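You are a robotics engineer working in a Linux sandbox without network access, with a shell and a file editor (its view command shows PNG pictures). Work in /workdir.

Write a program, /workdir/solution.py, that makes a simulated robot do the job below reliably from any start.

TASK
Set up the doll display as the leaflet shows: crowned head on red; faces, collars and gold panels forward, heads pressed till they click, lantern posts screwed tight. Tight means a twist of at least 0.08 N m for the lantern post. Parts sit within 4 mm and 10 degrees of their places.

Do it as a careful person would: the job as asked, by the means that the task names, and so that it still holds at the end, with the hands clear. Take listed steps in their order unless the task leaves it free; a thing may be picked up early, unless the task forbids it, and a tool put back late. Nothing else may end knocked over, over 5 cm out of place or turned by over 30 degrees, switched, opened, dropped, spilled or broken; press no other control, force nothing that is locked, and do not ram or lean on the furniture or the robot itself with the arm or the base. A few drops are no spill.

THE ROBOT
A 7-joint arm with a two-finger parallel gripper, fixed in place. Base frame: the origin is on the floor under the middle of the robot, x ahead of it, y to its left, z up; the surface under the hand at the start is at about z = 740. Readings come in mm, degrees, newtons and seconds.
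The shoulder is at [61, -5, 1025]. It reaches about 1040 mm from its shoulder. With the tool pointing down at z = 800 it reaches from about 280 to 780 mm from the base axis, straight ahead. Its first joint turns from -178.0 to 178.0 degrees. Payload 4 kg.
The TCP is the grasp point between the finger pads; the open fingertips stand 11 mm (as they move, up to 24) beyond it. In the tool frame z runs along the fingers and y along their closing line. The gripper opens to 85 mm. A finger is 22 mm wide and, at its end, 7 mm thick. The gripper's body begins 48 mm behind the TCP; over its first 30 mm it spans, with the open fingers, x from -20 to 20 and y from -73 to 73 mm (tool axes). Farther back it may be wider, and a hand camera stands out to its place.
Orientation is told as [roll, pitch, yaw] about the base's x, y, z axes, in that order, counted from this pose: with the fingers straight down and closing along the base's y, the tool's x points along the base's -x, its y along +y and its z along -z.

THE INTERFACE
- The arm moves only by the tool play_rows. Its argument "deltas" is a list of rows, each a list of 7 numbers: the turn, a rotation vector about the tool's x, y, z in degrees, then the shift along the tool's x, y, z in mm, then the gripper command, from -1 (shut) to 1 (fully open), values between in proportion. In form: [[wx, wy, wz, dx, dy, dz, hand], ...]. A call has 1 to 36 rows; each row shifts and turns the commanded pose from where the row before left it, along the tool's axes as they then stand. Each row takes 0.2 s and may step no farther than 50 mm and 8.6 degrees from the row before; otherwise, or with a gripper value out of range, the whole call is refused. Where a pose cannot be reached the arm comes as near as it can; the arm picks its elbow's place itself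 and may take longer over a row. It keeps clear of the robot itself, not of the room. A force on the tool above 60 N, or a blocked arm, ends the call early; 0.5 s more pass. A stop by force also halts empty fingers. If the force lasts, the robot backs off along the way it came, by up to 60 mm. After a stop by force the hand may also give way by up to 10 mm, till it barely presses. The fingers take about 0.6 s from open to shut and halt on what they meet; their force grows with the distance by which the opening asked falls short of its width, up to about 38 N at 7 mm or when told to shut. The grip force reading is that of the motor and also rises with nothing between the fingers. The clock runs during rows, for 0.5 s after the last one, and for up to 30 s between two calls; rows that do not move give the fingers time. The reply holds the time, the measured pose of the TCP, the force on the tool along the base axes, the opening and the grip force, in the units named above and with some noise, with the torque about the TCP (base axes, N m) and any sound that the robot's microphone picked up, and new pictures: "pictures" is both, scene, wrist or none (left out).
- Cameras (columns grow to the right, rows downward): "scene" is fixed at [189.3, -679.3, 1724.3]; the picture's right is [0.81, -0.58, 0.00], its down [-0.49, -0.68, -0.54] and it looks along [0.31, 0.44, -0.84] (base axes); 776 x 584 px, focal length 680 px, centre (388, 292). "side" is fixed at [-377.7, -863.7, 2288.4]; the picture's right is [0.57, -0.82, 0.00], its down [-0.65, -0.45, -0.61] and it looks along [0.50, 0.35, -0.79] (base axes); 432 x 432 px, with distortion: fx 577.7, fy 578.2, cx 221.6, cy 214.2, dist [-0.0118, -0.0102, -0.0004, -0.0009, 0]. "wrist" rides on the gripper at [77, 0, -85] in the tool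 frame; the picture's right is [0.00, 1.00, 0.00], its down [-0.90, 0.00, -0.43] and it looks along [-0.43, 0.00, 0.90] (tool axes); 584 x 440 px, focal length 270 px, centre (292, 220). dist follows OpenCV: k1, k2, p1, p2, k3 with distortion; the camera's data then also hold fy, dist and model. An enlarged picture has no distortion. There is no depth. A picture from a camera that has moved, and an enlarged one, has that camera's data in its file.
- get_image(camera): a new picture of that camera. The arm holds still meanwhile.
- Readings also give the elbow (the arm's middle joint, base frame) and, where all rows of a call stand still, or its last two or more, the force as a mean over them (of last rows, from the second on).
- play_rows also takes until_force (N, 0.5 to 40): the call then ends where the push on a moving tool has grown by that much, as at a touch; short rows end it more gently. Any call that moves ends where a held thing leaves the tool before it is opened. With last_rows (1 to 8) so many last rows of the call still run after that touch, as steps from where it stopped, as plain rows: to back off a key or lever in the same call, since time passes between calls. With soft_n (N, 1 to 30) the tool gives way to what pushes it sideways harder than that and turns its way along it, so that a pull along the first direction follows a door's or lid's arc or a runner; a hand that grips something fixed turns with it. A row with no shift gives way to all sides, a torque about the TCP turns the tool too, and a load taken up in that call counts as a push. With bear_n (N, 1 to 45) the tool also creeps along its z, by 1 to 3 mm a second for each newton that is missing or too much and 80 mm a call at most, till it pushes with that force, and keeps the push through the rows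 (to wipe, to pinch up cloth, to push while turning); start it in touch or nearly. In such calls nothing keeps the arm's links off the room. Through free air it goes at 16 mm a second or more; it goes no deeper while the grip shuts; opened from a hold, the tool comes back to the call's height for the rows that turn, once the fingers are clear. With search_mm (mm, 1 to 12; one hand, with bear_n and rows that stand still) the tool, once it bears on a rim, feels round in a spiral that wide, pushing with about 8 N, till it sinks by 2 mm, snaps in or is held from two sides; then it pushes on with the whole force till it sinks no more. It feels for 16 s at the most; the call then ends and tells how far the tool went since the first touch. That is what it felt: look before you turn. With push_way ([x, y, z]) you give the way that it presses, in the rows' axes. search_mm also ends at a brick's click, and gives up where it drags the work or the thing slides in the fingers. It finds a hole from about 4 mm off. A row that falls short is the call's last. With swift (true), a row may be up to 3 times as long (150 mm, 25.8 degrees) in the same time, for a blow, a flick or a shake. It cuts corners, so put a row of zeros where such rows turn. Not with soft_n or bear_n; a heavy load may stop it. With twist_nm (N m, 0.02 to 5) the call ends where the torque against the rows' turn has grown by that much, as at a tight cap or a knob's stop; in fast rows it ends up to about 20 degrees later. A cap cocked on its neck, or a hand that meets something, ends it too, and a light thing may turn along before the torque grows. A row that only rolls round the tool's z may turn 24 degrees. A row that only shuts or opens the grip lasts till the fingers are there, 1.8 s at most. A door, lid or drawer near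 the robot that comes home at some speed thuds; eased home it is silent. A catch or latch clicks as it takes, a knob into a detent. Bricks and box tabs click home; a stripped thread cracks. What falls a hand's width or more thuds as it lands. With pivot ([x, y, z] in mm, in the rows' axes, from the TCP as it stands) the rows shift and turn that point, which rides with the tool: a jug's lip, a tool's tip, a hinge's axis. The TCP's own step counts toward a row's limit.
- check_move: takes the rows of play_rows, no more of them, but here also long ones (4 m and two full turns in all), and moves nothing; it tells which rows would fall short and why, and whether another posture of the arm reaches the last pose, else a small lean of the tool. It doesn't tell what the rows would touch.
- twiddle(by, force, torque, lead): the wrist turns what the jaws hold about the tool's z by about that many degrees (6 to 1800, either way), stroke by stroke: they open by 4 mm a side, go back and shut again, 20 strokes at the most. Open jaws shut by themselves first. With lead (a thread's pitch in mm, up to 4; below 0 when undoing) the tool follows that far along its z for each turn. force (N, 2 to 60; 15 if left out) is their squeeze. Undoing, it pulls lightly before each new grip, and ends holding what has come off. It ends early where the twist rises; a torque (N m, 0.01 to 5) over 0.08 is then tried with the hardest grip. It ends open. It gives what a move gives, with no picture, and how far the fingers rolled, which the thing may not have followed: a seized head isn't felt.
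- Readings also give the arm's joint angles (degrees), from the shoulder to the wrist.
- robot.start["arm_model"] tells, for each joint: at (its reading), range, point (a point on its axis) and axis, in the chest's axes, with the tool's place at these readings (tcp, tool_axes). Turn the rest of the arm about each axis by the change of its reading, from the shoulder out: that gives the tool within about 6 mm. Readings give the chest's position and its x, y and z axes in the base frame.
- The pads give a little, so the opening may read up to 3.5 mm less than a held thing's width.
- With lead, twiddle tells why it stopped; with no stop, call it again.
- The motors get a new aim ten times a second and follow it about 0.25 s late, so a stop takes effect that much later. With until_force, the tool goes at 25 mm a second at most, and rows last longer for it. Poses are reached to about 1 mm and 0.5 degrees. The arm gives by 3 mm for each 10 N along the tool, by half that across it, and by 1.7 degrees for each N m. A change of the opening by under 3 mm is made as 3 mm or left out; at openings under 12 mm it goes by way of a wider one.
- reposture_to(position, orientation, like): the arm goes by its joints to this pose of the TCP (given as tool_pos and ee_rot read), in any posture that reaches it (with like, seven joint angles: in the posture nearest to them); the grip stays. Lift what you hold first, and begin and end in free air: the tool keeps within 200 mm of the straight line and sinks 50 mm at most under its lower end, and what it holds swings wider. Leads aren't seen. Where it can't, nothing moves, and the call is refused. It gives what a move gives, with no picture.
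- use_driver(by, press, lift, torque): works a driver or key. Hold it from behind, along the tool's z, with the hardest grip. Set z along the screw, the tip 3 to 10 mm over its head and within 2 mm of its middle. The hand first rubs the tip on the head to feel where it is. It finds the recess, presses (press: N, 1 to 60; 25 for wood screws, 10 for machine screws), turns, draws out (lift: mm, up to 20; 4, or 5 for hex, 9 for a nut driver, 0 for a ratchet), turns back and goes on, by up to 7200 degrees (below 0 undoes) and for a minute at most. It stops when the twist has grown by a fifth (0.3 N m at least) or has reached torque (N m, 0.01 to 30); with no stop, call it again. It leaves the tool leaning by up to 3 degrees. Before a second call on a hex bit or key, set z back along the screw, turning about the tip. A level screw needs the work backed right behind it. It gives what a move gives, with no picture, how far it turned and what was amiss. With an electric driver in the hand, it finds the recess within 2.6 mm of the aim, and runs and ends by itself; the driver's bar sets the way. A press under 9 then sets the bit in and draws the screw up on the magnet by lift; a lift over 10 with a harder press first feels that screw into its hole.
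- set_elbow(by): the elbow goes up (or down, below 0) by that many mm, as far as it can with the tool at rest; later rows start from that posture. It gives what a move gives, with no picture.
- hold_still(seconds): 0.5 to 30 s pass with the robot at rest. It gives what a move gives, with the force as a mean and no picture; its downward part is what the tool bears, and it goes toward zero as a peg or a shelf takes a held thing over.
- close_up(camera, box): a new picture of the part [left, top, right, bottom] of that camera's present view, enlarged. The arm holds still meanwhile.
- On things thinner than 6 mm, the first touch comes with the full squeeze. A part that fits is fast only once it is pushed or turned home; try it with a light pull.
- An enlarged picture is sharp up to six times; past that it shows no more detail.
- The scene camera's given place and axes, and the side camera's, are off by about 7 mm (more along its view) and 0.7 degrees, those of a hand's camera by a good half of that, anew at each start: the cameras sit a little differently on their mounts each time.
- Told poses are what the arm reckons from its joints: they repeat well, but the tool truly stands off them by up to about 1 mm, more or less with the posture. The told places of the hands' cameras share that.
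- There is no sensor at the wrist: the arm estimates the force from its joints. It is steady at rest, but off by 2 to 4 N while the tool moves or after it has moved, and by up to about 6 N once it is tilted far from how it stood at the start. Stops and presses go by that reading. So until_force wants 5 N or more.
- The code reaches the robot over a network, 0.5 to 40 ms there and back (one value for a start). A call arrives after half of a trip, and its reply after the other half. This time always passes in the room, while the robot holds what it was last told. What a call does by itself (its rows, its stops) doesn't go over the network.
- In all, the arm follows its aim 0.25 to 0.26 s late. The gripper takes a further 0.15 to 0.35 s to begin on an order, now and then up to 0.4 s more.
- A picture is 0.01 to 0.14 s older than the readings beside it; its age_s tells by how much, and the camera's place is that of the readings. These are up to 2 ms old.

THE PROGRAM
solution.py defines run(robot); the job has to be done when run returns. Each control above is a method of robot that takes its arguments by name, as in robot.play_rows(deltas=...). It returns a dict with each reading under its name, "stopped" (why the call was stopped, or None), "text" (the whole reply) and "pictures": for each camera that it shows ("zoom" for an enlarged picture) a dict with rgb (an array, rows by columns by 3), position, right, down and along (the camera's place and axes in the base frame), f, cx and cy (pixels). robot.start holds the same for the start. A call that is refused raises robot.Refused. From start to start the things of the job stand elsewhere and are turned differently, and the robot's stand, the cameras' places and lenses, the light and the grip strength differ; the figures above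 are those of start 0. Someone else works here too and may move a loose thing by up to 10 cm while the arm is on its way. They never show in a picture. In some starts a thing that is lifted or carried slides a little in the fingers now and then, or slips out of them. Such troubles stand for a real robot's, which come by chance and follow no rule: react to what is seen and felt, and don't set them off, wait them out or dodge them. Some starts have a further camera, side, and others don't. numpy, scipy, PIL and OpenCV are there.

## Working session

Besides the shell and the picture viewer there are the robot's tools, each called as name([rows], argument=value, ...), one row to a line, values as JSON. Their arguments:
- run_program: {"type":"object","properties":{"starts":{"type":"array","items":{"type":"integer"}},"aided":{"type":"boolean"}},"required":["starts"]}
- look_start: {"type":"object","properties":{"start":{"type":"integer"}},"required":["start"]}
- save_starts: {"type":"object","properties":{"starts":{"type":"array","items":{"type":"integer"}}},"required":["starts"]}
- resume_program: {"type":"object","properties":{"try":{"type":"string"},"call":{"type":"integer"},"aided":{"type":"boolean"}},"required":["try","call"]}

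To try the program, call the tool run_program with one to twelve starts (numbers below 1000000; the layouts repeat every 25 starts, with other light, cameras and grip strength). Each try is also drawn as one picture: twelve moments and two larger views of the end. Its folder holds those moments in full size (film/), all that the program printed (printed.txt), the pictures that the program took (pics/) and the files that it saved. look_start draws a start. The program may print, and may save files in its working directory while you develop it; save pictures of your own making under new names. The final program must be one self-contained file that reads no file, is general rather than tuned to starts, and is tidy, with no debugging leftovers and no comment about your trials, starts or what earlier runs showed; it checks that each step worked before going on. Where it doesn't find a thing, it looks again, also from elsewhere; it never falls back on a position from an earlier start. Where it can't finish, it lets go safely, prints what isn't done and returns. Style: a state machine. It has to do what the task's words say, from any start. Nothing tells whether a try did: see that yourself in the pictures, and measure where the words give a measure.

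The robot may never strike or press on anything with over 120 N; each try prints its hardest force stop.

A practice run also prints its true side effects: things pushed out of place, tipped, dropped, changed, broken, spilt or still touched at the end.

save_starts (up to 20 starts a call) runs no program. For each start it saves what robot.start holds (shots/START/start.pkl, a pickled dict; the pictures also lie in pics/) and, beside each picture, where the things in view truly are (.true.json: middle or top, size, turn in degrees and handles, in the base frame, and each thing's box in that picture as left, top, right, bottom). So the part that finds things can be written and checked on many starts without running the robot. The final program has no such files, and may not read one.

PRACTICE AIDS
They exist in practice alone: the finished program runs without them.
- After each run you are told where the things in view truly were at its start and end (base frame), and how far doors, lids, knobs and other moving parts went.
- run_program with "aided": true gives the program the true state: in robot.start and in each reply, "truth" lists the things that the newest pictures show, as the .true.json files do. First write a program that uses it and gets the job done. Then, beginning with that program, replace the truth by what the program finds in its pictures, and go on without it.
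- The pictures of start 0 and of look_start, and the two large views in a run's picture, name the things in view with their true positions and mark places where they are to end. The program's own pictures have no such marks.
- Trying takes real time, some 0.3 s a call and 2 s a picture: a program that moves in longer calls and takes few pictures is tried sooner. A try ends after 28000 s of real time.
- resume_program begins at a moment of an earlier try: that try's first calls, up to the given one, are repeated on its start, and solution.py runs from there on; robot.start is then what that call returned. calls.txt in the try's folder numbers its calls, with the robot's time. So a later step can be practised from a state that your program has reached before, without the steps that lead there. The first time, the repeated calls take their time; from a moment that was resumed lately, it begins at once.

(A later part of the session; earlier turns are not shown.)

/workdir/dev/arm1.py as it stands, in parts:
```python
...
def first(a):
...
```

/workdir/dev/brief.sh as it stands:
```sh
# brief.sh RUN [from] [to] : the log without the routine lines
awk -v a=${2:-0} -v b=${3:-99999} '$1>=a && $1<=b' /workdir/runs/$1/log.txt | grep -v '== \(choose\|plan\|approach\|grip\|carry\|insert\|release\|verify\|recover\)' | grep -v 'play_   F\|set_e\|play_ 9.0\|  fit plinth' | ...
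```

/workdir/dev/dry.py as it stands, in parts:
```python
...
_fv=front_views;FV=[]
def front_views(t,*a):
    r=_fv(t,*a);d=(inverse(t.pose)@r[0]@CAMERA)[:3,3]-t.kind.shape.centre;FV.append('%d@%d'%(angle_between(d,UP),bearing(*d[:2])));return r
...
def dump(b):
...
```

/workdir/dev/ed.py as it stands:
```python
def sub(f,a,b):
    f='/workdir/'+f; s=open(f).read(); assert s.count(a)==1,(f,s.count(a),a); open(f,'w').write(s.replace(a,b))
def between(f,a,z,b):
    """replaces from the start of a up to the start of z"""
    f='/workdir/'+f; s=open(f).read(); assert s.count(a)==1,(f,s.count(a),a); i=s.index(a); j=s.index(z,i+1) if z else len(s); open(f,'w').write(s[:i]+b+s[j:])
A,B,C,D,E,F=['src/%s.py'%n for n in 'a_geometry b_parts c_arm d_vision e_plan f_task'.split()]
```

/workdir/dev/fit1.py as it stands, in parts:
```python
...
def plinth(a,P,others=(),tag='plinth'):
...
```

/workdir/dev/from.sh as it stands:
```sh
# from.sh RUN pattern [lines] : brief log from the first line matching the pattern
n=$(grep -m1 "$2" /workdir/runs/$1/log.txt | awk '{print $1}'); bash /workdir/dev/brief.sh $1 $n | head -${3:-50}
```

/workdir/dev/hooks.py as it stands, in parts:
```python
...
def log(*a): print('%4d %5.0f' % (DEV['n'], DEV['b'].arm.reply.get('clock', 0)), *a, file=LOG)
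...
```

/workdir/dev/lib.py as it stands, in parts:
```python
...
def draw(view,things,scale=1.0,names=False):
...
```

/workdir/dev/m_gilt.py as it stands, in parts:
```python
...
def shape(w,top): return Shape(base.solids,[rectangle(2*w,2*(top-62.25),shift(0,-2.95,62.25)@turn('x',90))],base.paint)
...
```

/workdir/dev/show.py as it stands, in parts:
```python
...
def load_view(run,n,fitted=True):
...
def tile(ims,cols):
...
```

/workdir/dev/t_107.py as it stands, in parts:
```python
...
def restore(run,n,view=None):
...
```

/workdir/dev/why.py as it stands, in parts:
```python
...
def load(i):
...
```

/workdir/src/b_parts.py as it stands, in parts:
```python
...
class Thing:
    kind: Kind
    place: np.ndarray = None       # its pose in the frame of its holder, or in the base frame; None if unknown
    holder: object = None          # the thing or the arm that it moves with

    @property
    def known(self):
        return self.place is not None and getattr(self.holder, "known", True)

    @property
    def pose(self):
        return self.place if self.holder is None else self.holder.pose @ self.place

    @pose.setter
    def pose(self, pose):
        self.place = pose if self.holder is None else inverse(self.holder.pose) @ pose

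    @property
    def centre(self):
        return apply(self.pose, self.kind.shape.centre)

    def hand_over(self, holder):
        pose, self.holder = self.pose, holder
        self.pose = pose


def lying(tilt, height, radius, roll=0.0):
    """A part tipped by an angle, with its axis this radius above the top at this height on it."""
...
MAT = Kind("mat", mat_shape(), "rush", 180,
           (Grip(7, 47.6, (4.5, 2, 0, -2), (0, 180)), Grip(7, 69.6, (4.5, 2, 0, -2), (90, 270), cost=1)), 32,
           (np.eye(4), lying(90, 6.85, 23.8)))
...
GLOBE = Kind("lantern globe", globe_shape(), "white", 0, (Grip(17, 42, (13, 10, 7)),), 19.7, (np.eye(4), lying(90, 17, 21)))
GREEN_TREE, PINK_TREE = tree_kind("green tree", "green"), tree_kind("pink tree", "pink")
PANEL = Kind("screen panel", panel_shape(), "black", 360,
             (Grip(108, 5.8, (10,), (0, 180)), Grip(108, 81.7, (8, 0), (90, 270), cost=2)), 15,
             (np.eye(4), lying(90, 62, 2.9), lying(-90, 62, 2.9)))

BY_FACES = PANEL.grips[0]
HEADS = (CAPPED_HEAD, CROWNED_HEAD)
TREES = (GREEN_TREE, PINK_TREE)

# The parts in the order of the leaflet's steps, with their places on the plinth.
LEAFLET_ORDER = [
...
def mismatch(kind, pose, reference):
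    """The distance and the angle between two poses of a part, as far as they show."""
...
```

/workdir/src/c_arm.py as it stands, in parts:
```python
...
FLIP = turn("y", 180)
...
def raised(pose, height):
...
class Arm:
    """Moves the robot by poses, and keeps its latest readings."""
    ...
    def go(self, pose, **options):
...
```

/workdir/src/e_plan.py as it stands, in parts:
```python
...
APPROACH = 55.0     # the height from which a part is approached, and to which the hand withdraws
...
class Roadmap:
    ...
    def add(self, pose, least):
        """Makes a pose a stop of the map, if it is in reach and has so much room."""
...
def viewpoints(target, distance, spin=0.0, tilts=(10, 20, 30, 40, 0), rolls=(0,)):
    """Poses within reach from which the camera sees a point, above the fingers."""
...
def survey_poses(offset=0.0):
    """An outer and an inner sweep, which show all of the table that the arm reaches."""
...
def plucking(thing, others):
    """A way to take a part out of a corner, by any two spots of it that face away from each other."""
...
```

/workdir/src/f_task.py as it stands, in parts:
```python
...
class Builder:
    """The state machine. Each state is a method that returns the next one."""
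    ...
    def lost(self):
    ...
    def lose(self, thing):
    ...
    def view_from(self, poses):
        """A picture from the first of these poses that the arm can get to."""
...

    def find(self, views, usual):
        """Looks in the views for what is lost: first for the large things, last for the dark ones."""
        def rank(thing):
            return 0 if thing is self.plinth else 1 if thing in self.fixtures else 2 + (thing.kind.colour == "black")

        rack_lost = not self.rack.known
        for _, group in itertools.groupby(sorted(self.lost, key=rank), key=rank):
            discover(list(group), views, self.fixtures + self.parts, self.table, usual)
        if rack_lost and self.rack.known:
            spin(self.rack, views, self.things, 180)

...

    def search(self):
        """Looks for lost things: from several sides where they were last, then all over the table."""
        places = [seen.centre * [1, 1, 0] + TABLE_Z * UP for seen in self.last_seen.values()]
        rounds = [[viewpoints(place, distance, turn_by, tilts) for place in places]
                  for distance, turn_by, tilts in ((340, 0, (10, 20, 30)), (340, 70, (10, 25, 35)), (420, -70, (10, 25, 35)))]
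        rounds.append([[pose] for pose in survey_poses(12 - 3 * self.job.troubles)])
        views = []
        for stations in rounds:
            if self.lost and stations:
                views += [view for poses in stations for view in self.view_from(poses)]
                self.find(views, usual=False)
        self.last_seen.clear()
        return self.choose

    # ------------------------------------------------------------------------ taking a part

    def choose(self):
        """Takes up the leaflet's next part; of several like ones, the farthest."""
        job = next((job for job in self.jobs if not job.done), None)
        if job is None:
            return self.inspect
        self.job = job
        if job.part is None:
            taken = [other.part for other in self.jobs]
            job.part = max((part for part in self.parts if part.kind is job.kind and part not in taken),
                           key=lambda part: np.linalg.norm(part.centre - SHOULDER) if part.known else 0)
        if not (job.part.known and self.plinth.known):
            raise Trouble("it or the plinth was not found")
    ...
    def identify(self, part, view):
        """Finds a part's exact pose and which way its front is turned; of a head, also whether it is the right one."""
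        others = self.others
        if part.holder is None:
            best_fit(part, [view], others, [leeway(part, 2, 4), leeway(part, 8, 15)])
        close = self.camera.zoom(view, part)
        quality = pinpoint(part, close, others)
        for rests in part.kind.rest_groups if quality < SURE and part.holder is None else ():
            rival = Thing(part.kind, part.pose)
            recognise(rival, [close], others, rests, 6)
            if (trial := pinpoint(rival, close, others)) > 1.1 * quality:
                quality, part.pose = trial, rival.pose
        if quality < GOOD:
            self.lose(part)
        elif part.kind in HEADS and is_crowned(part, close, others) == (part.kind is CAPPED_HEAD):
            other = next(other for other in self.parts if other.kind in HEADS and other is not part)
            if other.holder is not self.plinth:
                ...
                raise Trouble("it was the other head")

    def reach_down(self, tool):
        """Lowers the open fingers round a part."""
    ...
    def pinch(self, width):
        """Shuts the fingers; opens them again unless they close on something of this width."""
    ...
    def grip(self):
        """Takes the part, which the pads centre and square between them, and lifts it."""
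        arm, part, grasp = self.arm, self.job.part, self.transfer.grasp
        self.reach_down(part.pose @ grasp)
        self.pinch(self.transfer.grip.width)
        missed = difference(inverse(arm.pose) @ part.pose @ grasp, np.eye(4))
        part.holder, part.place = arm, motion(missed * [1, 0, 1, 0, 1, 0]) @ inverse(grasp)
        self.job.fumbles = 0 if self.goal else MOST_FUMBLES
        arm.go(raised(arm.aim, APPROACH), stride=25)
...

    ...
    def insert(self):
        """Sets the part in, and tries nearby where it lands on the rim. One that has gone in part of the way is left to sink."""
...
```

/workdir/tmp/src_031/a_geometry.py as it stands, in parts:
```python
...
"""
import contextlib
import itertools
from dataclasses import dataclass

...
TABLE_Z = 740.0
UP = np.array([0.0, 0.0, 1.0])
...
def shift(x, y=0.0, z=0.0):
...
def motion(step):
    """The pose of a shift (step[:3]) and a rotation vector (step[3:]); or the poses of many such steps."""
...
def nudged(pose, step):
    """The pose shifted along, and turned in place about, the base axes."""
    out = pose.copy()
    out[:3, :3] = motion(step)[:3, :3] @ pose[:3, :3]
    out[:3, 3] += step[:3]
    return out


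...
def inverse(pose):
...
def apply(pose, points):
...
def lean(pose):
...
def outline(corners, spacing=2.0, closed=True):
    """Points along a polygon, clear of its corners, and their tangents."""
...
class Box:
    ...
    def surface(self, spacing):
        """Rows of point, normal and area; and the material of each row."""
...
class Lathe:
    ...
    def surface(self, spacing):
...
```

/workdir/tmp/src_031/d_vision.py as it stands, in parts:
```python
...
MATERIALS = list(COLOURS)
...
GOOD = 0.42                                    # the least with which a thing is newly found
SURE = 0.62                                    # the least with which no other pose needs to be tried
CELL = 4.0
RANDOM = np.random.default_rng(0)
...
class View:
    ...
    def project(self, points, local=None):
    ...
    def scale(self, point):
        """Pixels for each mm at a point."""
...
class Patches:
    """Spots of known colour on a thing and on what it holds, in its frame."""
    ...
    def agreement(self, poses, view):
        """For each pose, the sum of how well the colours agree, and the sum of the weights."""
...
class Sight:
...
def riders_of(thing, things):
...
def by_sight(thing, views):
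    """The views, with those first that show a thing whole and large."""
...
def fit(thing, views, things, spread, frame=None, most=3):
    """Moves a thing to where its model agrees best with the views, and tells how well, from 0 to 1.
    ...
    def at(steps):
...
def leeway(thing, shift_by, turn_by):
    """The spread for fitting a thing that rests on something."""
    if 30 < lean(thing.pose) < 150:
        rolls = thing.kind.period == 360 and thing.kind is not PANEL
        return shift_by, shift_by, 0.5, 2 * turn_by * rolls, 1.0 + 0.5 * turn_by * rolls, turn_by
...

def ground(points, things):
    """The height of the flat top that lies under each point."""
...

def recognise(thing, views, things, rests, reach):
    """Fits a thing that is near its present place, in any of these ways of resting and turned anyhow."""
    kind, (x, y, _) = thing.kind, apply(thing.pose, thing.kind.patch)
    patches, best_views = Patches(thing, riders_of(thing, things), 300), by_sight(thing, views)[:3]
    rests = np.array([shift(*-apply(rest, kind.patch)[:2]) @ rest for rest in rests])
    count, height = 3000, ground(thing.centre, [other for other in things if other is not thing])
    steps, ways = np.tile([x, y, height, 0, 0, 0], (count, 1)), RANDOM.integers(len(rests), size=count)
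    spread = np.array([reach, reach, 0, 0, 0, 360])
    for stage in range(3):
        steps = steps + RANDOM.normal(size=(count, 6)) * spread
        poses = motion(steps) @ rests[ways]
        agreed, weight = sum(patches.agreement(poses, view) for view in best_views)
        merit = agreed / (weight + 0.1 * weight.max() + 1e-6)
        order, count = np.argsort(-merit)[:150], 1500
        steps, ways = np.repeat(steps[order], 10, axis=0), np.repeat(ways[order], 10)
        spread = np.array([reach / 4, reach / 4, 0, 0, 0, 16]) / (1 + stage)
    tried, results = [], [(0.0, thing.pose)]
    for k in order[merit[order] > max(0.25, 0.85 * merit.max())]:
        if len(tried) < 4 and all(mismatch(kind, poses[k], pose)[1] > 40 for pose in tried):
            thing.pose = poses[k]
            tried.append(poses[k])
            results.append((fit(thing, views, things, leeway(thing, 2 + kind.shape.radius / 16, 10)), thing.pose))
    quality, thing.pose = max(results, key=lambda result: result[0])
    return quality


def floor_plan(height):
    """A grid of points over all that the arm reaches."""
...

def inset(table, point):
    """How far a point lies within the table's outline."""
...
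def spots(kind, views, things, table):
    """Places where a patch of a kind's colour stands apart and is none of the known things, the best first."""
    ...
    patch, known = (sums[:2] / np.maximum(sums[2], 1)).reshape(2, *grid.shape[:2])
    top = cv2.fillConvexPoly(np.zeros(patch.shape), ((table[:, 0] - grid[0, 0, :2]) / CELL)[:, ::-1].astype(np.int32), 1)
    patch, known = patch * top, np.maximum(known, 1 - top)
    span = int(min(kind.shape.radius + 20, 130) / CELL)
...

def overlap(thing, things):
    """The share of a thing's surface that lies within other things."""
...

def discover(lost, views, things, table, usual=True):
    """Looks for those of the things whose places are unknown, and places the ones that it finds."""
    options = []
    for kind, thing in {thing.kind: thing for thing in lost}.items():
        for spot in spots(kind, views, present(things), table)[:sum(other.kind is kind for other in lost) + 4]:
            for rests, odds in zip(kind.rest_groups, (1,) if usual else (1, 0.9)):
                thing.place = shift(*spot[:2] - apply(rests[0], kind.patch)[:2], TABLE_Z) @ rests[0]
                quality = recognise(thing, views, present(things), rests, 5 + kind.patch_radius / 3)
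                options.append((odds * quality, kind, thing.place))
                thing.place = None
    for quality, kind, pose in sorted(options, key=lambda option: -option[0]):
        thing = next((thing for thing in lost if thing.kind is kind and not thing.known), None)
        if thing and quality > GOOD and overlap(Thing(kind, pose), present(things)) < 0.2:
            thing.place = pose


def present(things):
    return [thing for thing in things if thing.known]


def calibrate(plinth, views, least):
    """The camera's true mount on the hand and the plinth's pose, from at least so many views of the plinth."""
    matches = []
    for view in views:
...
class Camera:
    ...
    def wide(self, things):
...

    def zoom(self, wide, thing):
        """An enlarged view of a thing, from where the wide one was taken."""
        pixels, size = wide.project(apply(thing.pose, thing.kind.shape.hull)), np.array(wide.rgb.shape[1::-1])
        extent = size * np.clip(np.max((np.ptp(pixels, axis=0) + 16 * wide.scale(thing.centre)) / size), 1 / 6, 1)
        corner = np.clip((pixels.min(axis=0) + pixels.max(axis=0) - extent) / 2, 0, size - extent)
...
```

```bash
cd /workdir && cat > tmp/e2.py <<'E'
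import sys; sys.path.insert(0,'dev')
from ed import *
sub(B,'''             (np.eye(4), lying(90, 62, 2.9), lying(-90, 62, 2.9)))''','''             (lying(90, 62, 2.9), lying(-90, 62, 2.9), np.eye(4)), 2)''')
sub(B,'''    holder: object = None          # the thing or the arm that it moves with
''','''    holder: object = None          # the thing or the arm that it moves with
    askew: bool = False            # whether it lies on or against other things
''')
sub(A,'''    """The pose shifted along, and turned in place about, the base axes."""
    out = pose.copy()
    out[:3, :3] = motion(step)[:3, :3] @ pose[:3, :3]
    out[:3, 3] += step[:3]
    return out''','''    """The pose shifted along, and turned in place about, the base axes; or many poses, each by its step."""
    out = motion(step)
    out[..., :3, :3] = out[..., :3, :3] @ pose[..., :3, :3]
    out[..., :3, 3] += pose[..., :3, 3]
    return out''')
sub(A,'import contextlib\n','import contextlib\nimport copy\n')
sub(D,'''    if 30 < lean(thing.pose) < 150:
        rolls''','''    if thing.askew:
        return (shift_by,) * 3 + (turn_by,) * 3
    if 30 < lean(thing.pose) < 150:
        rolls''')
between(D,'def recognise(','def floor_plan(','''def recognise(thing, views, things, rests, reach):
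    """Fits a thing that is near its present place and turned anyhow: in one of these ways of resting, or askew if there is none."""
    kind, middle, thing.askew = thing.kind, apply(thing.pose, thing.kind.patch), not rests
    patches, best_views = Patches(thing, riders_of(thing, things), 300), by_sight(thing, views)[:3]
    frames, freedom = np.array(rests or [np.eye(4)]) @ shift(*kind.patch), np.array([1, 1, 0, 0, 0, 1]) | thing.askew
    middle[2] = middle[2] if thing.askew else ground(thing.centre, [other for other in things if other is not thing])
    frames[:, :3, 3] = middle + frames[:, :3, 3] * UP * (1 - freedom[2])
    stages = [(3000, reach, 360)] + [(3000, reach / 2, 35), (3000, reach / 3, 25)] * thing.askew
    for count, *spread in stages + [(1500, reach / 4, 16), (1500, reach / 8, 8)]:
        frames = nudged(np.resize(frames, (count, 4, 4)), RANDOM.normal(size=(count, 6)) * np.repeat(spread, 3) * freedom)
        agreed, weight = sum(patches.agreement(frames @ shift(*-kind.patch), view) for view in best_views)
        merit = agreed / (weight + 0.1 * weight.max() + 1e-6)
        frames, merit = (column[np.argsort(-merit)[:150]] for column in (frames, merit))
    tried, results = [], [(0.0, thing.pose)]
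    for pose in frames[merit > max(0.25, 0.85 * merit[0])] @ shift(*-kind.patch):
        if len(tried) < 4 and all(mismatch(kind, pose, other)[1] > 40 for other in tried):
            thing.pose = pose
            tried.append(pose)
            results.append((fit(thing, views, things, leeway(thing, 2 + kind.shape.radius / 16, 10)), thing.pose))
    quality, thing.pose = max(results, key=lambda result: result[0])
    return quality


''')
sub(D,'''def overlap(thing, things):''','''def against_known(view, things, table):
    """A copy of a view in which each pixel is rated by how much better a material explains it than what is known to be there.
    It also holds how far away that is."""
    top = floor_plan(0)[table_top(table)]
    clouds = [(top, np.zeros(len(top)), CELL * view.scale(view.eye * [1, 1, 0] + TABLE_Z * UP))]
    for thing in things:
        points, _, _, names = thing.kind.shape.surface(2.0)
        materials = [MATERIALS.index(name) if name != "any" else len(MATERIALS) for name in names]
        clouds.append((apply(thing.pose, points), materials, 2 * min(view.scale(thing.centre), 3)))
    nearest = np.full(len(view.open), 100 * 5000 + len(MATERIALS) + 1, np.float32)
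    for points, materials, spacing in clouds:
        layer = np.full_like(nearest, np.inf)
        np.minimum.at(layer, view.cells(points), 100 * np.linalg.norm(points - view.eye, axis=1).round() + materials)
        size = 1 + 2 * int(np.ceil(spacing / 2))
        layer = cv2.erode(np.where(view.inside, layer, np.inf).reshape(view.rgb.shape[:2]), np.ones((size, size)))
        nearest = np.minimum(nearest, layer.ravel())
    other = copy.copy(view)
    other.depths, materials = np.divmod(nearest.astype(int), 100)
    expected = np.vstack([view.ratings, [[50], [100]] * view.open])[materials, np.arange(len(materials))]
    other.ratings = np.maximum(view.ratings - np.maximum(expected, 0), -50).astype(np.int8)
    return other


def odd_spots(kind, views, table):
    """Places at any height where views, rated against what is known, agree in showing a kind's colours; the best first."""
    grid = np.array([floor_plan(height) for height in np.arange(2, 90, CELL)])
    top, sums = np.broadcast_to(table_top(table), grid.shape[:-1]), 0
    materials = [MATERIALS.index(name) for name in set(kind.shape.surface(4.0)[3]) - {"any"}]
    for view in views:
        cells = view.cells(grid[top])
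        shown = view.open[cells] & (np.linalg.norm(grid[top] - view.eye, axis=1) < view.depths[cells])
        sums += np.array([shown * view.ratings[materials].max(axis=0)[cells] / 100, shown])
    response = np.zeros(top.shape)
    response[top] = np.maximum(sums[0], 0) / (sums[1] + 1)
    response = ndimage.gaussian_filter(response, min(kind.patch_radius / 2, 7) / CELL, mode="constant")
    peaks = (response == ndimage.maximum_filter(response, int(2 * kind.shape.radius / CELL))) & (response > 0.05)
    return grid[peaks][np.argsort(-response[peaks])]


def overlap(thing, things):''')
sub(D,'''def inset(table, point):''','''def table_top(table):
    """Which points of the floor plan lie within the table's outline."""
    grid = floor_plan(0)
    return cv2.fillConvexPoly(np.zeros(grid.shape[:2]), ((table[:, 0] - grid[0, 0, :2]) / CELL)[:, ::-1].astype(np.int32), 1) > 0


def inset(table, point):''')
sub(D,'''    top = cv2.fillConvexPoly(np.zeros(patch.shape), ((table[:, 0] - grid[0, 0, :2]) / CELL)[:, ::-1].astype(np.int32), 1)
    patch, known = patch * top, np.maximum(known, 1 - top)''','''    patch, known = patch * table_top(table), np.maximum(known, ~table_top(table))''')
between(D,'def discover(','def present(','''def discover(lost, views, things, table, usual=True):
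    """Looks for those of the things whose places are unknown, and places the ones that it finds.
    Unless they are sought as they usually lie, parts may lie anyhow."""
    options, known = [], present(things)
    odd_views = [against_known(view, known, table) for view in views if not usual and lost[0].kind.grips]
    for kind, thing in {thing.kind: thing for thing in lost}.items():
        count = sum(other.kind is kind for other in lost)
        places = list(spots(kind, views, known, table)[:count + 4])
        odd = list(odd_spots(kind, odd_views, table)[:count + 2]) if odd_views else []
        places += [spot for spot in odd if all(np.linalg.norm((spot - place)[:2]) > 12 for place in places)]
        trials = [(spot, rests, views, 1 if usual else odds) for spot in places for rests, odds in zip(kind.rest_groups, (1, 0.9)[:2 - usual])]
        for spot, rests, seen, odds in trials + [(spot, (), odd_views, 0.9) for spot in odd]:
            thing.place = shift(*spot - kind.patch)
            quality = recognise(thing, seen, present(things), rests, 5 + kind.patch_radius / 3)
            options.append((odds * quality, Thing(kind, thing.place, askew=thing.askew)))
            thing.place = None
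    for quality, found in sorted(options, key=lambda option: -option[0]):
        thing = next((thing for thing in lost if thing.kind is found.kind and not thing.known), None)
        if thing and quality > GOOD and overlap(found, present(things)) < 0.2:
            thing.place, thing.askew = found.place, found.askew


''')
E
python tmp/e2.py; bash dev/brief.sh 031_start115 395 430 | head -20; bash dev/from.sh 031_start117 slipped 12; ls runs/031_start115/v | sed -n '/04[01]/p' | tr '\n' ' '; grep -l slipped runs/0[23]*/log.txt
```

```text
 395 670 best_fit crowned head q=0.74 [0.9 -0.3 -0.5 1.8 0.1 -0.4]
 396 670 pinpoint crowned head q=0.81 [0.7 -0.1 0.2 -0.9 -0.8 0.8]
 402 682 !! Trouble('it slipped out of the fingers') 
 404 688 == search crowned head
 256 456 !! Trouble('it slipped out of the fingers') 
 257 457 == search mat
 289 499 lost [] cpu 2.4 mount [-0.1 -1.2 -4.1 0.4 -0.2 -0.4]
 289 499 !! Trouble('there is no room to grasp it') 
 289 499 !! Trouble('there is no room to grasp it') 
 289 499 !! Trouble('there is no room to grasp it') 
 289 499 !! Trouble('there is no room to grasp it') 
 289 499 !! Trouble('there is no room to grasp it') 
 289 499 !! Trouble('there is no room to grasp it') 
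 289 499 !! Trouble('there is no room to grasp it') 
 289 499 !! Trouble('there is no room to grasp it') 
 289 499 !! Trouble('there is no room to grasp it') 
0407.pkl 0410.pkl 0412.pkl 0414.pkl 0416.pkl 0418.pkl state0401.pkl runs/021_start14/log.txt
runs/021_start3/log.txt
runs/025_start27/log.txt
runs/025_start44/log.txt
runs/028_start34/log.txt
runs/030_start105/log.txt
runs/030_start106/log.txt
runs/031_start115/log.txt
runs/031_start117/log.txt
```

```bash
cd /workdir && sed -i 's/else ground(thing.centre, \[other for other in things if other is not thing\])/else ground(middle, [other for other in things if other is not thing])/' src/d_vision.py && cat > dev/t_odd.py <<'E'
"""t_odd.py RUN n1 n2 .. : discover what is lost in these views"""
from show import *
import show
def trial(run,ns,verbose=True):
    V=[load_view(run,n,False) for n in ns];T=V[-1][1];V=[v for v,_ in V]
    table=pickle.load(open('/workdir/runs/%s/v/end.pkl'%run,'rb'))[1]
    lost=[t for t in T if t.place is None];t0=time.process_time()
    import lib
    rec=lib.recognise
    def spy(thing,views,things,rests,reach):
        p=apply(thing.pose,thing.kind.patch);q=rec(thing,views,things,rests,reach)
        if verbose and q>.25: print('  ',thing.kind.name,p.round(),len(rests),'q %.2f'%q,thing.centre.round(),'lean %.0f'%lean(thing.pose),'ov %.2f'%overlap(thing,[t for t in things if t is not thing]))
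        return q
    lib.recognise=spy;discover(lost,V,T,table,False);lib.recognise=rec
    print(run,[(t.kind.name,t.known and (t.centre.round(1),round(lean(t.pose)),t.askew)) for t in lost],'cpu %.1f'%(time.process_time()-t0))
    ims=[]
    for t in lost:
        for v in by_sight(t,V)[:3] if t.known else ():
            c=(v.project(t.centre)*3).astype(int);im=np.pad(draw(v,[t],3),((150,150),(150,150),(0,0)));ims.append(im[c[1]:c[1]+300,c[0]:c[0]+300])
    return ims
if __name__=='__main__':
    ims=[]
    for a in sys.argv[1:]:
        run,ns=a.split(':');ims+=trial(run,list(map(int,ns.split(','))))
    cv2.imwrite('/tmp/s.png',tile(ims,6))
E
ls runs/031_start117/v | sed -n '/02[5-9]/p' | tr '\n' ' '; cd dev; python t_odd.py 031_start115:407,410,412,414,416,418 031_start117:260,263,265
```

```text
0026.pkl 0028.pkl 0250.pkl 0251.pkl 0260.pkl 0262.pkl 0264.pkl 0267.pkl 0269.pkl 0271.pkl 0273.pkl 0275.pkl 0277.pkl 0279.pkl 0281.pkl 0283.pkl 0285.pkl 0287.pkl 0289.pkl state0255.pkl state0289.pkl    crowned head [296. -24. 760.] 8 q 0.36 [288. -24. 755.] lean 90 ov 0.00
   crowned head [296. -24. 760.] 16 q 0.43 [289. -23. 754.] lean 70 ov 0.00
   crowned head [300.  24. 760.] 8 q 0.36 [289.  33. 755.] lean 90 ov 0.00
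   crowned head [300.  24. 760.] 16 q 0.28 [288.  36. 755.] lean 109 ov 0.00
   crowned head [732. -44. 794.] 8 q 0.44 [735. -45. 779.] lean 94 ov 0.02
   crowned head [732. -44. 794.] 16 q 0.48 [734. -44. 779.] lean 108 ov 0.01
   crowned head [732. -44. 794.] 0 q 0.52 [732. -45. 791.] lean 104 ov 0.00
031_start115 [('crowned head', (array([732.4, -45.2, 790.6]), 104, True))] cpu 13.6Traceback (most recent call last):
  File "/workdir/dev/t_odd.py", line 24, in <module>
    run,ns=a.split(':');ims+=trial(run,list(map(int,ns.split(','))))
                             ~~~~~^^^^^^^^^^^^^^^^^^^^^^^^^^^^^^^^^^
  File "/workdir/dev/t_odd.py", line 5, in trial
    V=[load_view(run,n,False) for n in ns];T=V[-1][1];V=[v for v,_ in V]
       ~~~~~~~~~^^^^^^^^^^^^^
  File "/workdir/dev/show.py", line 7, in load_view
    D=pickle.load(open('/workdir/runs/%s/v/%04d.pkl'%(run,n),'rb'));p=D['pic']
                  ~~~~^^^^^^^^^^^^^^^^^^^^^^^^^^^^^^^^^^^^^^^^^^^^
FileNotFoundError: [Errno 2] No such file or directory: '/workdir/runs/031_start117/v/0263.pkl'
```

```bash
cd /workdir/dev; python t_odd.py 031_start115:407,410,412,414,416,418 031_start117:260,262,264,267,269,271,273,275,277,279,281,283,285,287,289
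```

```text
   crowned head [296. -24. 760.] 8 q 0.36 [288. -24. 755.] lean 90 ov 0.00
   crowned head [296. -24. 760.] 16 q 0.43 [289. -23. 754.] lean 70 ov 0.00
   crowned head [300.  24. 760.] 8 q 0.36 [289.  33. 755.] lean 90 ov 0.00
   crowned head [300.  24. 760.] 16 q 0.28 [288.  36. 755.] lean 109 ov 0.00
   crowned head [732. -44. 794.] 8 q 0.44 [735. -45. 779.] lean 94 ov 0.02
   crowned head [732. -44. 794.] 16 q 0.48 [734. -44. 779.] lean 108 ov 0.01
   crowned head [732. -44. 794.] 0 q 0.52 [732. -45. 791.] lean 104 ov 0.00
031_start115 [('crowned head', (array([732.4, -45.2, 790.6]), 104, True))] cpu 13.9
   mat [500. -28. 752.] 1 q 0.44 [508. -36. 747.] lean 0 ov 0.18
   mat [500. -28. 752.] 1 q 0.36 [503. -39. 764.] lean 90 ov 0.00
   mat [500. -20. 762.] 0 q 0.75 [510. -35. 766.] lean 148 ov 0.00
031_start117 [('mat', (array([509.7, -34.8, 766.5]), 148, True))] cpu 7.1
```

View /tmp/s.png

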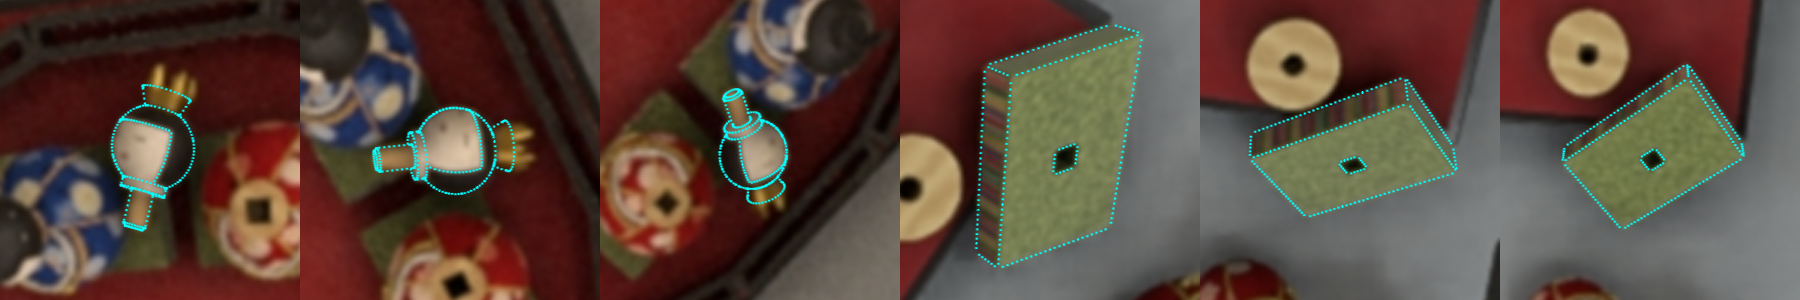

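```bash
cd /workdir && cat > tmp/e3.py <<'E'
import sys; sys.path.insert(0,'dev')
from ed import *
sub(D,'''    quality, thing.pose = max(results, key=lambda result: result[0])
    return quality


def floor_plan''','''    quality, thing.pose = max(results, key=lambda result: result[0])
    if kind in REVERSIBLE and lean(thing.pose) > 95:
        thing.pose = thing.pose @ shift(0, 0, 2 * kind.shape.centre[2]) @ FLIP
    return quality


def floor_plan''')
sub(B,'''TREES = (GREEN_TREE, PINK_TREE)
''','''TREES = (GREEN_TREE, PINK_TREE)
REVERSIBLE = (MAT, GLOBE)
''')
sub(D,'''        trials = [(spot, rests, views, 1 if usual else odds) for spot in places for rests, odds in zip(kind.rest_groups, (1, 0.9)[:2 - usual])]
        for spot, rests, seen, odds in trials + [(spot, (), odd_views, 0.9) for spot in odd]:
            thing.place = shift(*spot - kind.patch)
            quality = recognise(thing, seen, present(things), rests, 5 + kind.patch_radius / 3)''','''        trials = [(spot, rests, odds) for spot in places for rests, odds in zip(kind.rest_groups, (1,) if usual else (1, 0.9))]
        for spot, rests, odds in trials + [(spot, (), 0.9) for spot in odd]:
            thing.place = shift(*spot - kind.patch)
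            quality = recognise(thing, odd_views or views, present(things), rests, 5 + kind.patch_radius / 3)''')
E
python tmp/e3.py; python - <<'E' > tmp/searches.txt
import glob,os,re
for f in sorted(glob.glob('/workdir/runs/0[23]*/log.txt')):
    run=f.split('/')[-2]
    if run<'025' or not os.path.exists(f[:-7]+'v/end.pkl'): continue
    a=None;k=0
    for l in open(f):
        if '== search' in l: a=int(l.split()[0])
        elif ' lost [' in l and a is not None:
            z=int(l.split()[0]);ns=[int(x[:4]) for x in sorted(os.listdir(f[:-7]+'v')) if x[0]=='0' and a<int(x[:4])<=z];a=None;k+=1
            if ns and k<3: print('%s:%s'%(run,','.join(map(str,ns))))
E
cat tmp/searches.txt | wc -l; cd dev; python t_odd.py $(cat ../tmp/searches.txt) 2>&1 | sed 's/array//' | cut -c1-150
```

```text
25
   lantern post [296. -68. 757.] 1 q 0.32 [283. -56. 782.] lean 0 ov 0.00
   lantern post [ 608. -204.  757.] 1 q 0.44 [ 607. -227.  751.] lean 91 ov 0.00
   lantern post [ 608. -200.  758.] 0 q 0.43 [ 607. -227.  749.] lean 93 ov 0.00
025_start27 [('lantern post', (([ 606.9, -227. ,  751.3]), 91, False))] cpu 2.7
   lantern post [ 608. -200.  757.] 1 q 0.44 [ 607. -227.  751.] lean 92 ov 0.00
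   lantern post [ 608. -248.  750.] 1 q 0.44 [ 607. -227.  751.] lean 92 ov 0.00
   lantern post [ 608. -196.  750.] 0 q 0.43 [ 607. -227.  751.] lean 92 ov 0.00
   lantern post [ 608. -248.  750.] 0 q 0.43 [ 607. -227.  751.] lean 92 ov 0.00
025_start27 [('lantern post', (([ 606.8, -227.2,  751.2]), 92, False))] cpu 8.4
   lantern post [504. 224. 757.] 1 q 0.51 [532. 226. 751.] lean 92 ov 0.00
   lantern post [252. 140. 757.] 1 q 0.27 [233. 110. 782.] lean 0 ov 0.00
   lantern post [504. 224. 758.] 0 q 0.53 [532. 225. 743.] lean 100 ov 0.10
025_start44 [('lantern post', (([532.2, 225.5, 751.4]), 92, False))] cpu 1.9
   lantern post [544. 228. 757.] 1 q 0.61 [570. 230. 751.] lean 91 ov 0.00
   lantern post [252. 136. 757.] 1 q 0.27 [208. 101. 751.] lean 91 ov 0.00
   lantern post [252. 136. 757.] 1 q 0.30 [233. 111. 782.] lean 0 ov 0.00
   lantern post [540. 228. 758.] 0 q 0.57 [573. 230. 733.] lean 101 ov 0.90
025_start44 [('lantern post', (([570. , 229.8, 751.4]), 91, False))] cpu 1.9
   mat [408. 224. 752.] 1 q 0.73 [403. 227. 747.] lean 0 ov 0.00
   mat [408. 224. 752.] 1 q 0.32 [406. 229. 764.] lean 90 ov 0.00
   mat [416. 212. 762.] 1 q 0.72 [403. 227. 747.] lean 0 ov 0.00
   mat [416. 212. 762.] 1 q 0.30 [406. 227. 764.] lean 90 ov 0.00
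   mat [416. 212. 762.] 0 q 0.69 [404. 235. 733.] lean 14 ov 1.00
025_start48 [('mat', (([402.9, 227.4, 746.8]), 0, False))] cpu 1.6
   green tree [ 680. -376.  795.] 1 q 0.53 [ 681. -372.  775.] lean 0 ov 0.00
   green tree [ 680. -376.  795.] 1 q 0.70 [ 678. -368.  755.] lean 71 ov 0.00
   green tree [ 692. -384.  758.] 1 q 0.52 [ 682. -372.  775.] lean 0 ov 0.00
   green tree [ 692. -384.  758.] 1 q 0.70 [ 678. -368.  755.] lean 71 ov 0.00
   green tree [ 692. -384.  758.] 0 q 0.71 [ 691. -382.  732.] lean 5 ov 0.58
028_start32 [('green tree', (([ 678.5, -367.6,  755.2]), 71, False))] cpu 2.1
   lantern globe [ 396. -292.  762.] 1 q 0.69 [ 395. -293.  757.] lean 0 ov 0.00
   lantern globe [ 396. -292.  762.] 1 q 0.61 [ 395. -293.  761.] lean 90 ov 0.00
   lantern globe [ 400. -292.  762.] 0 q 0.54 [ 391. -294.  727.] lean 82 ov 1.00
028_start34 [('lantern globe', (([ 394.9, -292.6,  757. ]), 0, False))] cpu 1.7
   mat [512. 220. 752.] 1 q 0.76 [516. 214. 747.] lean 0 ov 0.00
   mat [504. 228. 762.] 0 q 0.74 [516. 214. 743.] lean 5 ov 0.22
028_start34 [('mat', (([515.5, 214. , 746.8]), 0, False))] cpu 1.4
   plinth [560. 268. 769.] 1 q 0.75 [489. 373. 767.] lean 0 ov 0.00
   plinth [396. 452. 769.] 1 q 0.74 [489. 373. 767.] lean 0 ov 0.00
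028_start45 [('plinth', (([489.3, 372.6, 767. ]), 0, False))] cpu 1.1
   plinth [504. 340. 769.] 1 q 0.75 [423. 432. 767.] lean 0 ov 0.00
   plinth [320. 496. 769.] 1 q 0.74 [423. 432. 767.] lean 0 ov 0.00
028_start47 [('plinth', (([422.6, 431.9, 767. ]), 0, False))] cpu 0.7
028_start49 [('leaflet', False)] cpu 0.6
   lantern post [ 440. -320.  757.] 1 q 0.58 [ 456. -344.  751.] lean 91 ov 0.00
   lantern post [ 440. -320.  758.] 0 q 0.45 [ 459. -347.  734.] lean 78 ov 0.98
028_start65 [('lantern post', (([ 455.9, -343.6,  751.4]), 91, False))] cpu 2.1
   tub [ 364. -264.  759.] 1 q 0.84 [ 365. -263.  753.] lean 0 ov 0.00
   tub [ 364. -264.  759.] 2 q 0.64 [ 364. -262.  753.] lean 180 ov 0.00
   tub [ 368. -264.  778.] 0 q 0.71 [ 360. -263.  749.] lean 19 ov 0.00
   tub [296. -80. 758.] 0 q 0.29 [314. -30. 773.] lean 79 ov 0.00
030_start102 [('tub', (([ 365.2, -263.1,  753. ]), 0, False))] cpu 2.7
   capped head [ 388. -444.  760.] 8 q 0.46 [ 390. -440.  754.] lean 97 ov 0.00
   capped head [ 388. -444.  760.] 16 q 0.47 [ 390. -440.  754.] lean 105 ov 0.00
   capped head [ 392. -444.  758.] 0 q 0.40 [ 390. -451.  708.] lean 23 ov 1.00
030_start105 [('capped head', (([ 390.2, -440.3,  754.2]), 97, False))] cpu 2.5
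   mat [416. 448. 752.] 1 q 0.79 [402. 441. 747.] lean 0 ov 0.00
   mat [416. 448. 752.] 1 q 0.42 [401. 442. 764.] lean 90 ov 0.00
   mat [420. 448. 762.] 0 q 0.72 [386. 450. 715.] lean 23 ov 1.00
030_start106 [('mat', (([401.7, 440.5, 746.8]), 0, False))] cpu 1.1
   tub [ 80. 340. 759.] 1 q 0.28 [ 61. 337. 753.] lean 0 ov 0.00
   tub [ 80. 340. 759.] 2 q 0.25 [ 52. 344. 753.] lean 180 ov 0.00
   tub [-136.  560.  759.] 2 q 0.31 [-143.  542.  755.] lean 83 ov 0.00
   tub [352.  68. 759.] 1 q 0.26 [317.  22. 753.] lean 0 ov 0.00
   lantern post [304. 336. 757.] 1 q 0.31 [340. 376. 751.] lean 91 ov 0.97
030_start108 [('leaflet', False), ('tub', False), ('lantern post', False)] cpu 10.7
   leaflet [848. 280. 783.] 1 q 0.32 [1010.  196.  866.] lean 0 ov 0.00
   tub [ 84. 336. 759.] 1 q 0.29 [ 69. 330. 753.] lean 0 ov 0.00
   lantern post [168. 252. 757.] 1 q 0.26 [113. 232. 751.] lean 91 ov 0.00
030_start108 [('leaflet', False), ('tub', False), ('lantern post', False)] cpu 9.6
   tub [ 544. -444.  759.] 1 q 0.86 [ 544. -445.  753.] lean 0 ov 0.00
   tub [ 544. -444.  759.] 2 q 0.59 [ 544. -446.  753.] lean 180 ov 0.00
   tub [ 544. -444.  766.] 0 q 0.79 [ 543. -455.  732.] lean 23 ov 0.95
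   tub [348. -88. 758.] 0 q 0.36 [346. -55. 771.] lean 129 ov 0.00
030_start112 [('tub', (([ 543.9, -444.7,  753. ]), 0, False))] cpu 3.4
   pink tree [ 496. -136.  795.] 1 q 0.61 [ 499. -137.  775.] lean 0 ov 0.00
   pink tree [ 496. -136.  795.] 1 q 0.81 [ 483. -140.  755.] lean 71 ov 0.00
   pink tree [ 492. -132.  762.] 0 q 0.72 [ 492. -130.  716.] lean 8 ov 1.00
030_start114 [('pink tree', (([ 483.5, -140.5,  755.1]), 71, False))] cpu 1.6
   lantern globe [ 556. -468.  762.] 1 q 0.68 [ 558. -466.  757.] lean 0 ov 0.00
   lantern globe [ 556. -468.  762.] 1 q 0.59 [ 557. -466.  761.] lean 90 ov 0.00
   lantern globe [ 552. -464.  762.] 0 q 0.55 [ 562. -468.  739.] lean 53 ov 0.57
031_start111 [('lantern globe', (([ 557.9, -466.2,  757. ]), 0, False))] cpu 1.5
   lantern post [ 528. -412.  757.] 1 q 0.51 [ 529. -386.  751.] lean 91 ov 0.00
   lantern post [ 528. -412.  758.] 0 q 0.45 [ 531. -387.  761.] lean 57 ov 0.00
031_start115 [('lantern post', (([ 528.8, -386. ,  751.3]), 91, False))] cpu 2.1
   crowned head [732. -44. 794.] 8 q 0.44 [735. -45. 779.] lean 95 ov 0.02
   crowned head [732. -44. 794.] 16 q 0.48 [735. -43. 779.] lean 109 ov 0.04
   crowned head [732. -44. 794.] 0 q 0.52 [732. -45. 790.] lean 105 ov 0.00
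031_start115 [('crowned head', (([732.4, -45.2, 790.4]), 105, True))] cpu 10.5
   mat [500. -28. 752.] 1 q 0.44 [508. -36. 747.] lean 0 ov 0.14
   mat [500. -28. 752.] 1 q 0.34 [502. -39. 764.] lean 90 ov 0.00
   mat [500. -20. 762.] 0 q 0.74 [510. -35. 766.] lean 32 ov 0.00
031_start117 [('mat', (([509.6, -34.8, 766.2]), 32, True))] cpu 7.1
   tub [ 660. -440.  759.] 1 q 0.86 [ 662. -441.  753.] lean 0 ov 0.00
   tub [ 660. -440.  759.] 2 q 0.57 [ 665. -443.  753.] lean 180 ov 0.00
   tub [ 256. -500.  759.] 2 q 0.27 [ 229. -478.  753.] lean 180 ov 0.00
   tub [ 252. -292.  759.] 1 q 0.25 [ 233. -253.  753.] lean 0 ov 0.00
   tub [ 660. -436.  774.] 0 q 0.79 [ 671. -452.  732.] lean 28 ov 0.95
   tub [ 280. -284.  778.] 0 q 0.32 [ 268. -255.  790.] lean 151 ov 0.00
031_start119 [('tub', (([ 662.3, -441.4,  753. ]), 0, False))] cpu 3.0
   tub [660. 424. 759.] 1 q 0.88 [659. 422. 753.] lean 0 ov 0.00
   tub [660. 424. 759.] 2 q 0.64 [659. 421. 753.] lean 180 ov 0.00
   tub [660. 424. 774.] 0 q 0.87 [656. 420. 752.] lean 16 ov 0.00
031_start120 [('tub', (([659.3, 422.3, 753. ]), 0, False))] cpu 1.9
```

```bash
cd /workdir && cat > tmp/e4.py <<'E'
import sys; sys.path.insert(0,'dev')
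from ed import *
sub(D,'2 * min(view.scale(thing.centre), 3)','2 * min(view.scale(thing.centre), 8)')
sub(D,'''def discover(lost, views, things, table, usual=True):''','''def discover(lost, views, things, table, usual=True, least=GOOD):''')
sub(D,'''if thing and quality > GOOD and''','''if thing and quality > least and''')
sub(D,'''    def zoom(self, wide, thing):''','''    def zoom(self, wide, thing, margin=8):''')
sub(D,'''+ 16 * wide.scale''','''+ 2 * margin * wide.scale''')
sub(E,'''def front_views(''','''def three_sides(target, distance):
    """Three choices of viewpoints that see a point from well apart."""
    return [viewpoints(target, distance, rolls=rolls) for rolls in ((28, 18), (0,), (-28, -18))]


def front_views(''')
between(F,'''    def find(self, views, usual):''','''        def rank(thing):''','''    def find(self, views, usual, least=GOOD):
        """Looks in the views for what is lost: first for the large things, last for the dark ones.
        least is the quality that a part's fit must have."""
''')
sub(F,'''        for _, group in itertools.groupby(sorted(self.lost, key=rank), key=rank):
            discover(list(group), views, self.fixtures + self.parts, self.table, usual)''','''        for order, group in itertools.groupby(sorted(self.lost, key=rank), key=rank):
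            discover(list(group), views, self.fixtures + self.parts, self.table, usual, least if order > 1 else GOOD)''')
between(F,'''    def search(self):''','''    # ------------------------------------------------------------------------ taking a part''','''    def search(self):
        """Looks for lost things where they were last, then all over the table."""
        places = [seen.centre * [1, 1, 0] + TABLE_Z * UP for seen in self.last_seen.values()]
        nearby = [poses for place in places for poses in three_sides(place, 360)]
        views = []
        for stations in (nearby, [[pose] for pose in survey_poses(12 - 3 * self.job.troubles)]):
            if self.lost and stations:
                views += [view for poses in stations for view in self.view_from(poses)]
                self.find(views, usual=False, least=SURE)
                for part in self.parts:
                    if part.place is None:
                        self.look_closer(part, views)
        self.last_seen.clear()
        return self.choose

    def look_closer(self, part, views):
        """Takes enlarged pictures of the likeliest spots for a lost part."""
        for spot in odd_spots(part.kind, [against_known(view, self.things, self.table) for view in views], self.table)[:3]:
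            guess = Thing(part.kind, shift(*spot - part.kind.shape.centre))
            closes = [self.camera.zoom(view, guess, 1.5 * part.kind.shape.radius)
                      for poses in three_sides(spot, 270) for view in self.view_from(poses)]
            if len(closes) > 1:
                self.find(closes, usual=False)
            if part.known:
                break

''')
sub(F,'''                quality, part.pose = trial, rival.pose
''','''                quality, part.pose, part.askew = trial, rival.pose, False
''')
sub(F,'''        """Takes the part, which the pads centre and square between them, and lifts it."""
        arm, part, grasp = self.arm, self.job.part, self.transfer.grasp
        self.reach_down(part.pose @ grasp)
        self.pinch(self.transfer.grip.width)
''','''        """Takes the part, which the pads centre and square between them, and lifts it. A loose part that is missed is sought anew."""
        arm, part, grasp = self.arm, self.job.part, self.transfer.grasp
        try:
            self.reach_down(part.pose @ grasp)
            self.pinch(self.transfer.grip.width)
        except Trouble:
            arm.go(raised(arm.aim, APPROACH), stride=20)
            if part.holder is None:
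                self.lose(part)
            raise
''')
sub(F,'''        part.holder, part.place = arm, motion(missed * [1, 0, 1, 0, 1, 0]) @ inverse(grasp)''','''        part.holder, part.place, part.askew = arm, motion(missed * [1, 0, 1, 0, 1, 0]) @ inverse(grasp), False''')
E
python tmp/e4.py; cat > dev/inject.py <<'E'
# ======== injected troubles (practice only)
INJ=dict(rng=np.random.default_rng(int(os.getcwd().split('start')[-1])),drop=0.3,slide=0.25,done=set(),armed=False)
_follow=Arm.follow
def follow(self,path,*a,**k):
    b=DEV['b'];rng=INJ['rng'];fr=sys._getframe(1)
    if fr.f_code.co_name=='travel' and fr.f_back.f_code.co_name=='carry' and b.job not in INJ['done']:
        INJ['done'].add(b.job)
        if rng.random()<INJ['drop']:
            n=int(len(path)*(rng.uniform(.55,.95) if rng.random()<.6 else rng.uniform(0,.6)))
            _follow(self,path[:n]);self.opening=min(self.gap+10,85);log('  INJECT drop',b.job.kind.name,b.job.part.centre,'in plinth',apply(inverse(b.plinth.pose),b.job.part.centre))
            _follow(self,path[n:n+2],rest=3);self.opening=0;path=path[n+2:];k['rest']=5
    return _follow(self,path,*a,**k)
Arm.follow=follow
_grip=Builder.grip
def grip(self):
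    rng,part,tr=INJ['rng'],self.job.part,self.transfer
    if self.job.troubles==0 and self.goal and part.kind is PANEL and rng.random()<2*INJ['slide']:
        d=rng.uniform(5,16) if tr.grip is BY_FACES else 6;log('  INJECT slide %.1f'%d);part.pose=raised(part.pose,d)
    return _grip(self)
Builder.grip=grip
E
cat > dev/t_pluck.py <<'E'
from t_107 import *
import dry
for run,n,pose in pickle.load(open('/workdir/tmp/odd.pkl','rb')):
    b=restore(run,n);b.arm.opening=85;p=b.job.part;p.holder=None;p.place=pose;p.askew=True;b.job.troubles=1
    t0=time.process_time()
    try: tr=plucking(p,b.others);print('pluck',tr.grip,tr.gaps,'tilt',180-lean(pose@tr.grasp),'cost %.1f'%tr.cost,'cpu %.1f'%(time.process_time()-t0))
    except Trouble as e: print(e,time.process_time()-t0)
    b.run();print(b.notes,b.arm.robot.least,time.process_time()-t0)
E
cat > dev/t_odd2.py <<'E'
from t_odd import *
out=[]
for run,s,ns in (('031_start115',401,[407,410,412]),('031_start117',255,[260,262,264,267,269,271,273,275,277,279,281,283,285,287,289])):
    V=[load_view(run,n,False) for n in ns];T=V[-1][1];V=[v for v,_ in V];table=pickle.load(open('/workdir/runs/%s/v/end.pkl'%run,'rb'))[1]
    lost=[t for t in T if t.place is None];discover(lost,V,T,table,False);out.append((run,s,lost[0].pose))
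pickle.dump(out,open('/workdir/tmp/odd.pkl','wb'))
E
cd dev; python t_odd2.py; V=1 python t_pluck.py | cut -c1-220 | grep -v "^\(lantern\|screen\|green\|pink\|blue\|red\)"
```

```text
pluck Grip(height=np.float64(14.349999999999968), width=np.float64(56.128216800104234), depths=(2.5,), yaws=(), pitches=(0, 135), cants=(0,), cost=0) (np.float64(78.12821680010424), np.float64(78.12821680010424)) tilt 32
crowned head: there is no room to grasp it
crowned head: matmul: Input operand 0 does not have enough dimensions (has 0, gufunc core with signature (n?,k),(k,m?)->(n?,m?) requires 1)
crowned head: matmul: Input operand 0 does not have enough dimensions (has 0, gufunc core with signature (n?,k),(k,m?)->(n?,m?) requires 1)
crowned head: matmul: Input operand 0 does not have enough dimensions (has 0, gufunc core with signature (n?,k),(k,m?)->(n?,m?) requires 1)
crowned head: there is no room to grasp it
crowned head: matmul: Input operand 0 does not have enough dimensions (has 0, gufunc core with signature (n?,k),(k,m?)->(n?,m?) requires 1)
crowned head: matmul: Input operand 0 does not have enough dimensions (has 0, gufunc core with signature (n?,k),(k,m?)->(n?,m?) requires 1)
crowned head: matmul: Input operand 0 does not have enough dimensions (has 0, gufunc core with signature (n?,k),(k,m?)->(n?,m?) requires 1)
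crowned head: there is no room to grasp it
Not done: crowned head, lantern globe, lantern globe, green tree, pink tree, screen panel, screen panel, screen panel
['!plan crowned head: there is no room to grasp it', '!plan crowned head: there is no room to grasp it', '!plan crowned head: there is no room to grasp it'] (35.0, 'give_up crowned head') 70.041258021
pluck Grip(height=np.float64(11.98749999999999), width=np.float64(70.05068006649027), depths=(9,), yaws=(), pitches=(0, 135), cants=(0,), cost=0) (85.0, 85.0) tilt 25.732959087109435 cost 2.8 cpu 0.7
mat plinth [26, 30] cost 6.4 (60.6, 69.6)
capped head plinth [40, 53] cost 6.4 (51.4, 51.4)
crowned head plinth [28, 60] cost 6.0 (42.4, 51.4)
The display is set up.
['lean 5', 'lean 5', 'lean 4'] (1.8, 'grip mat') 4.172795302999987
```

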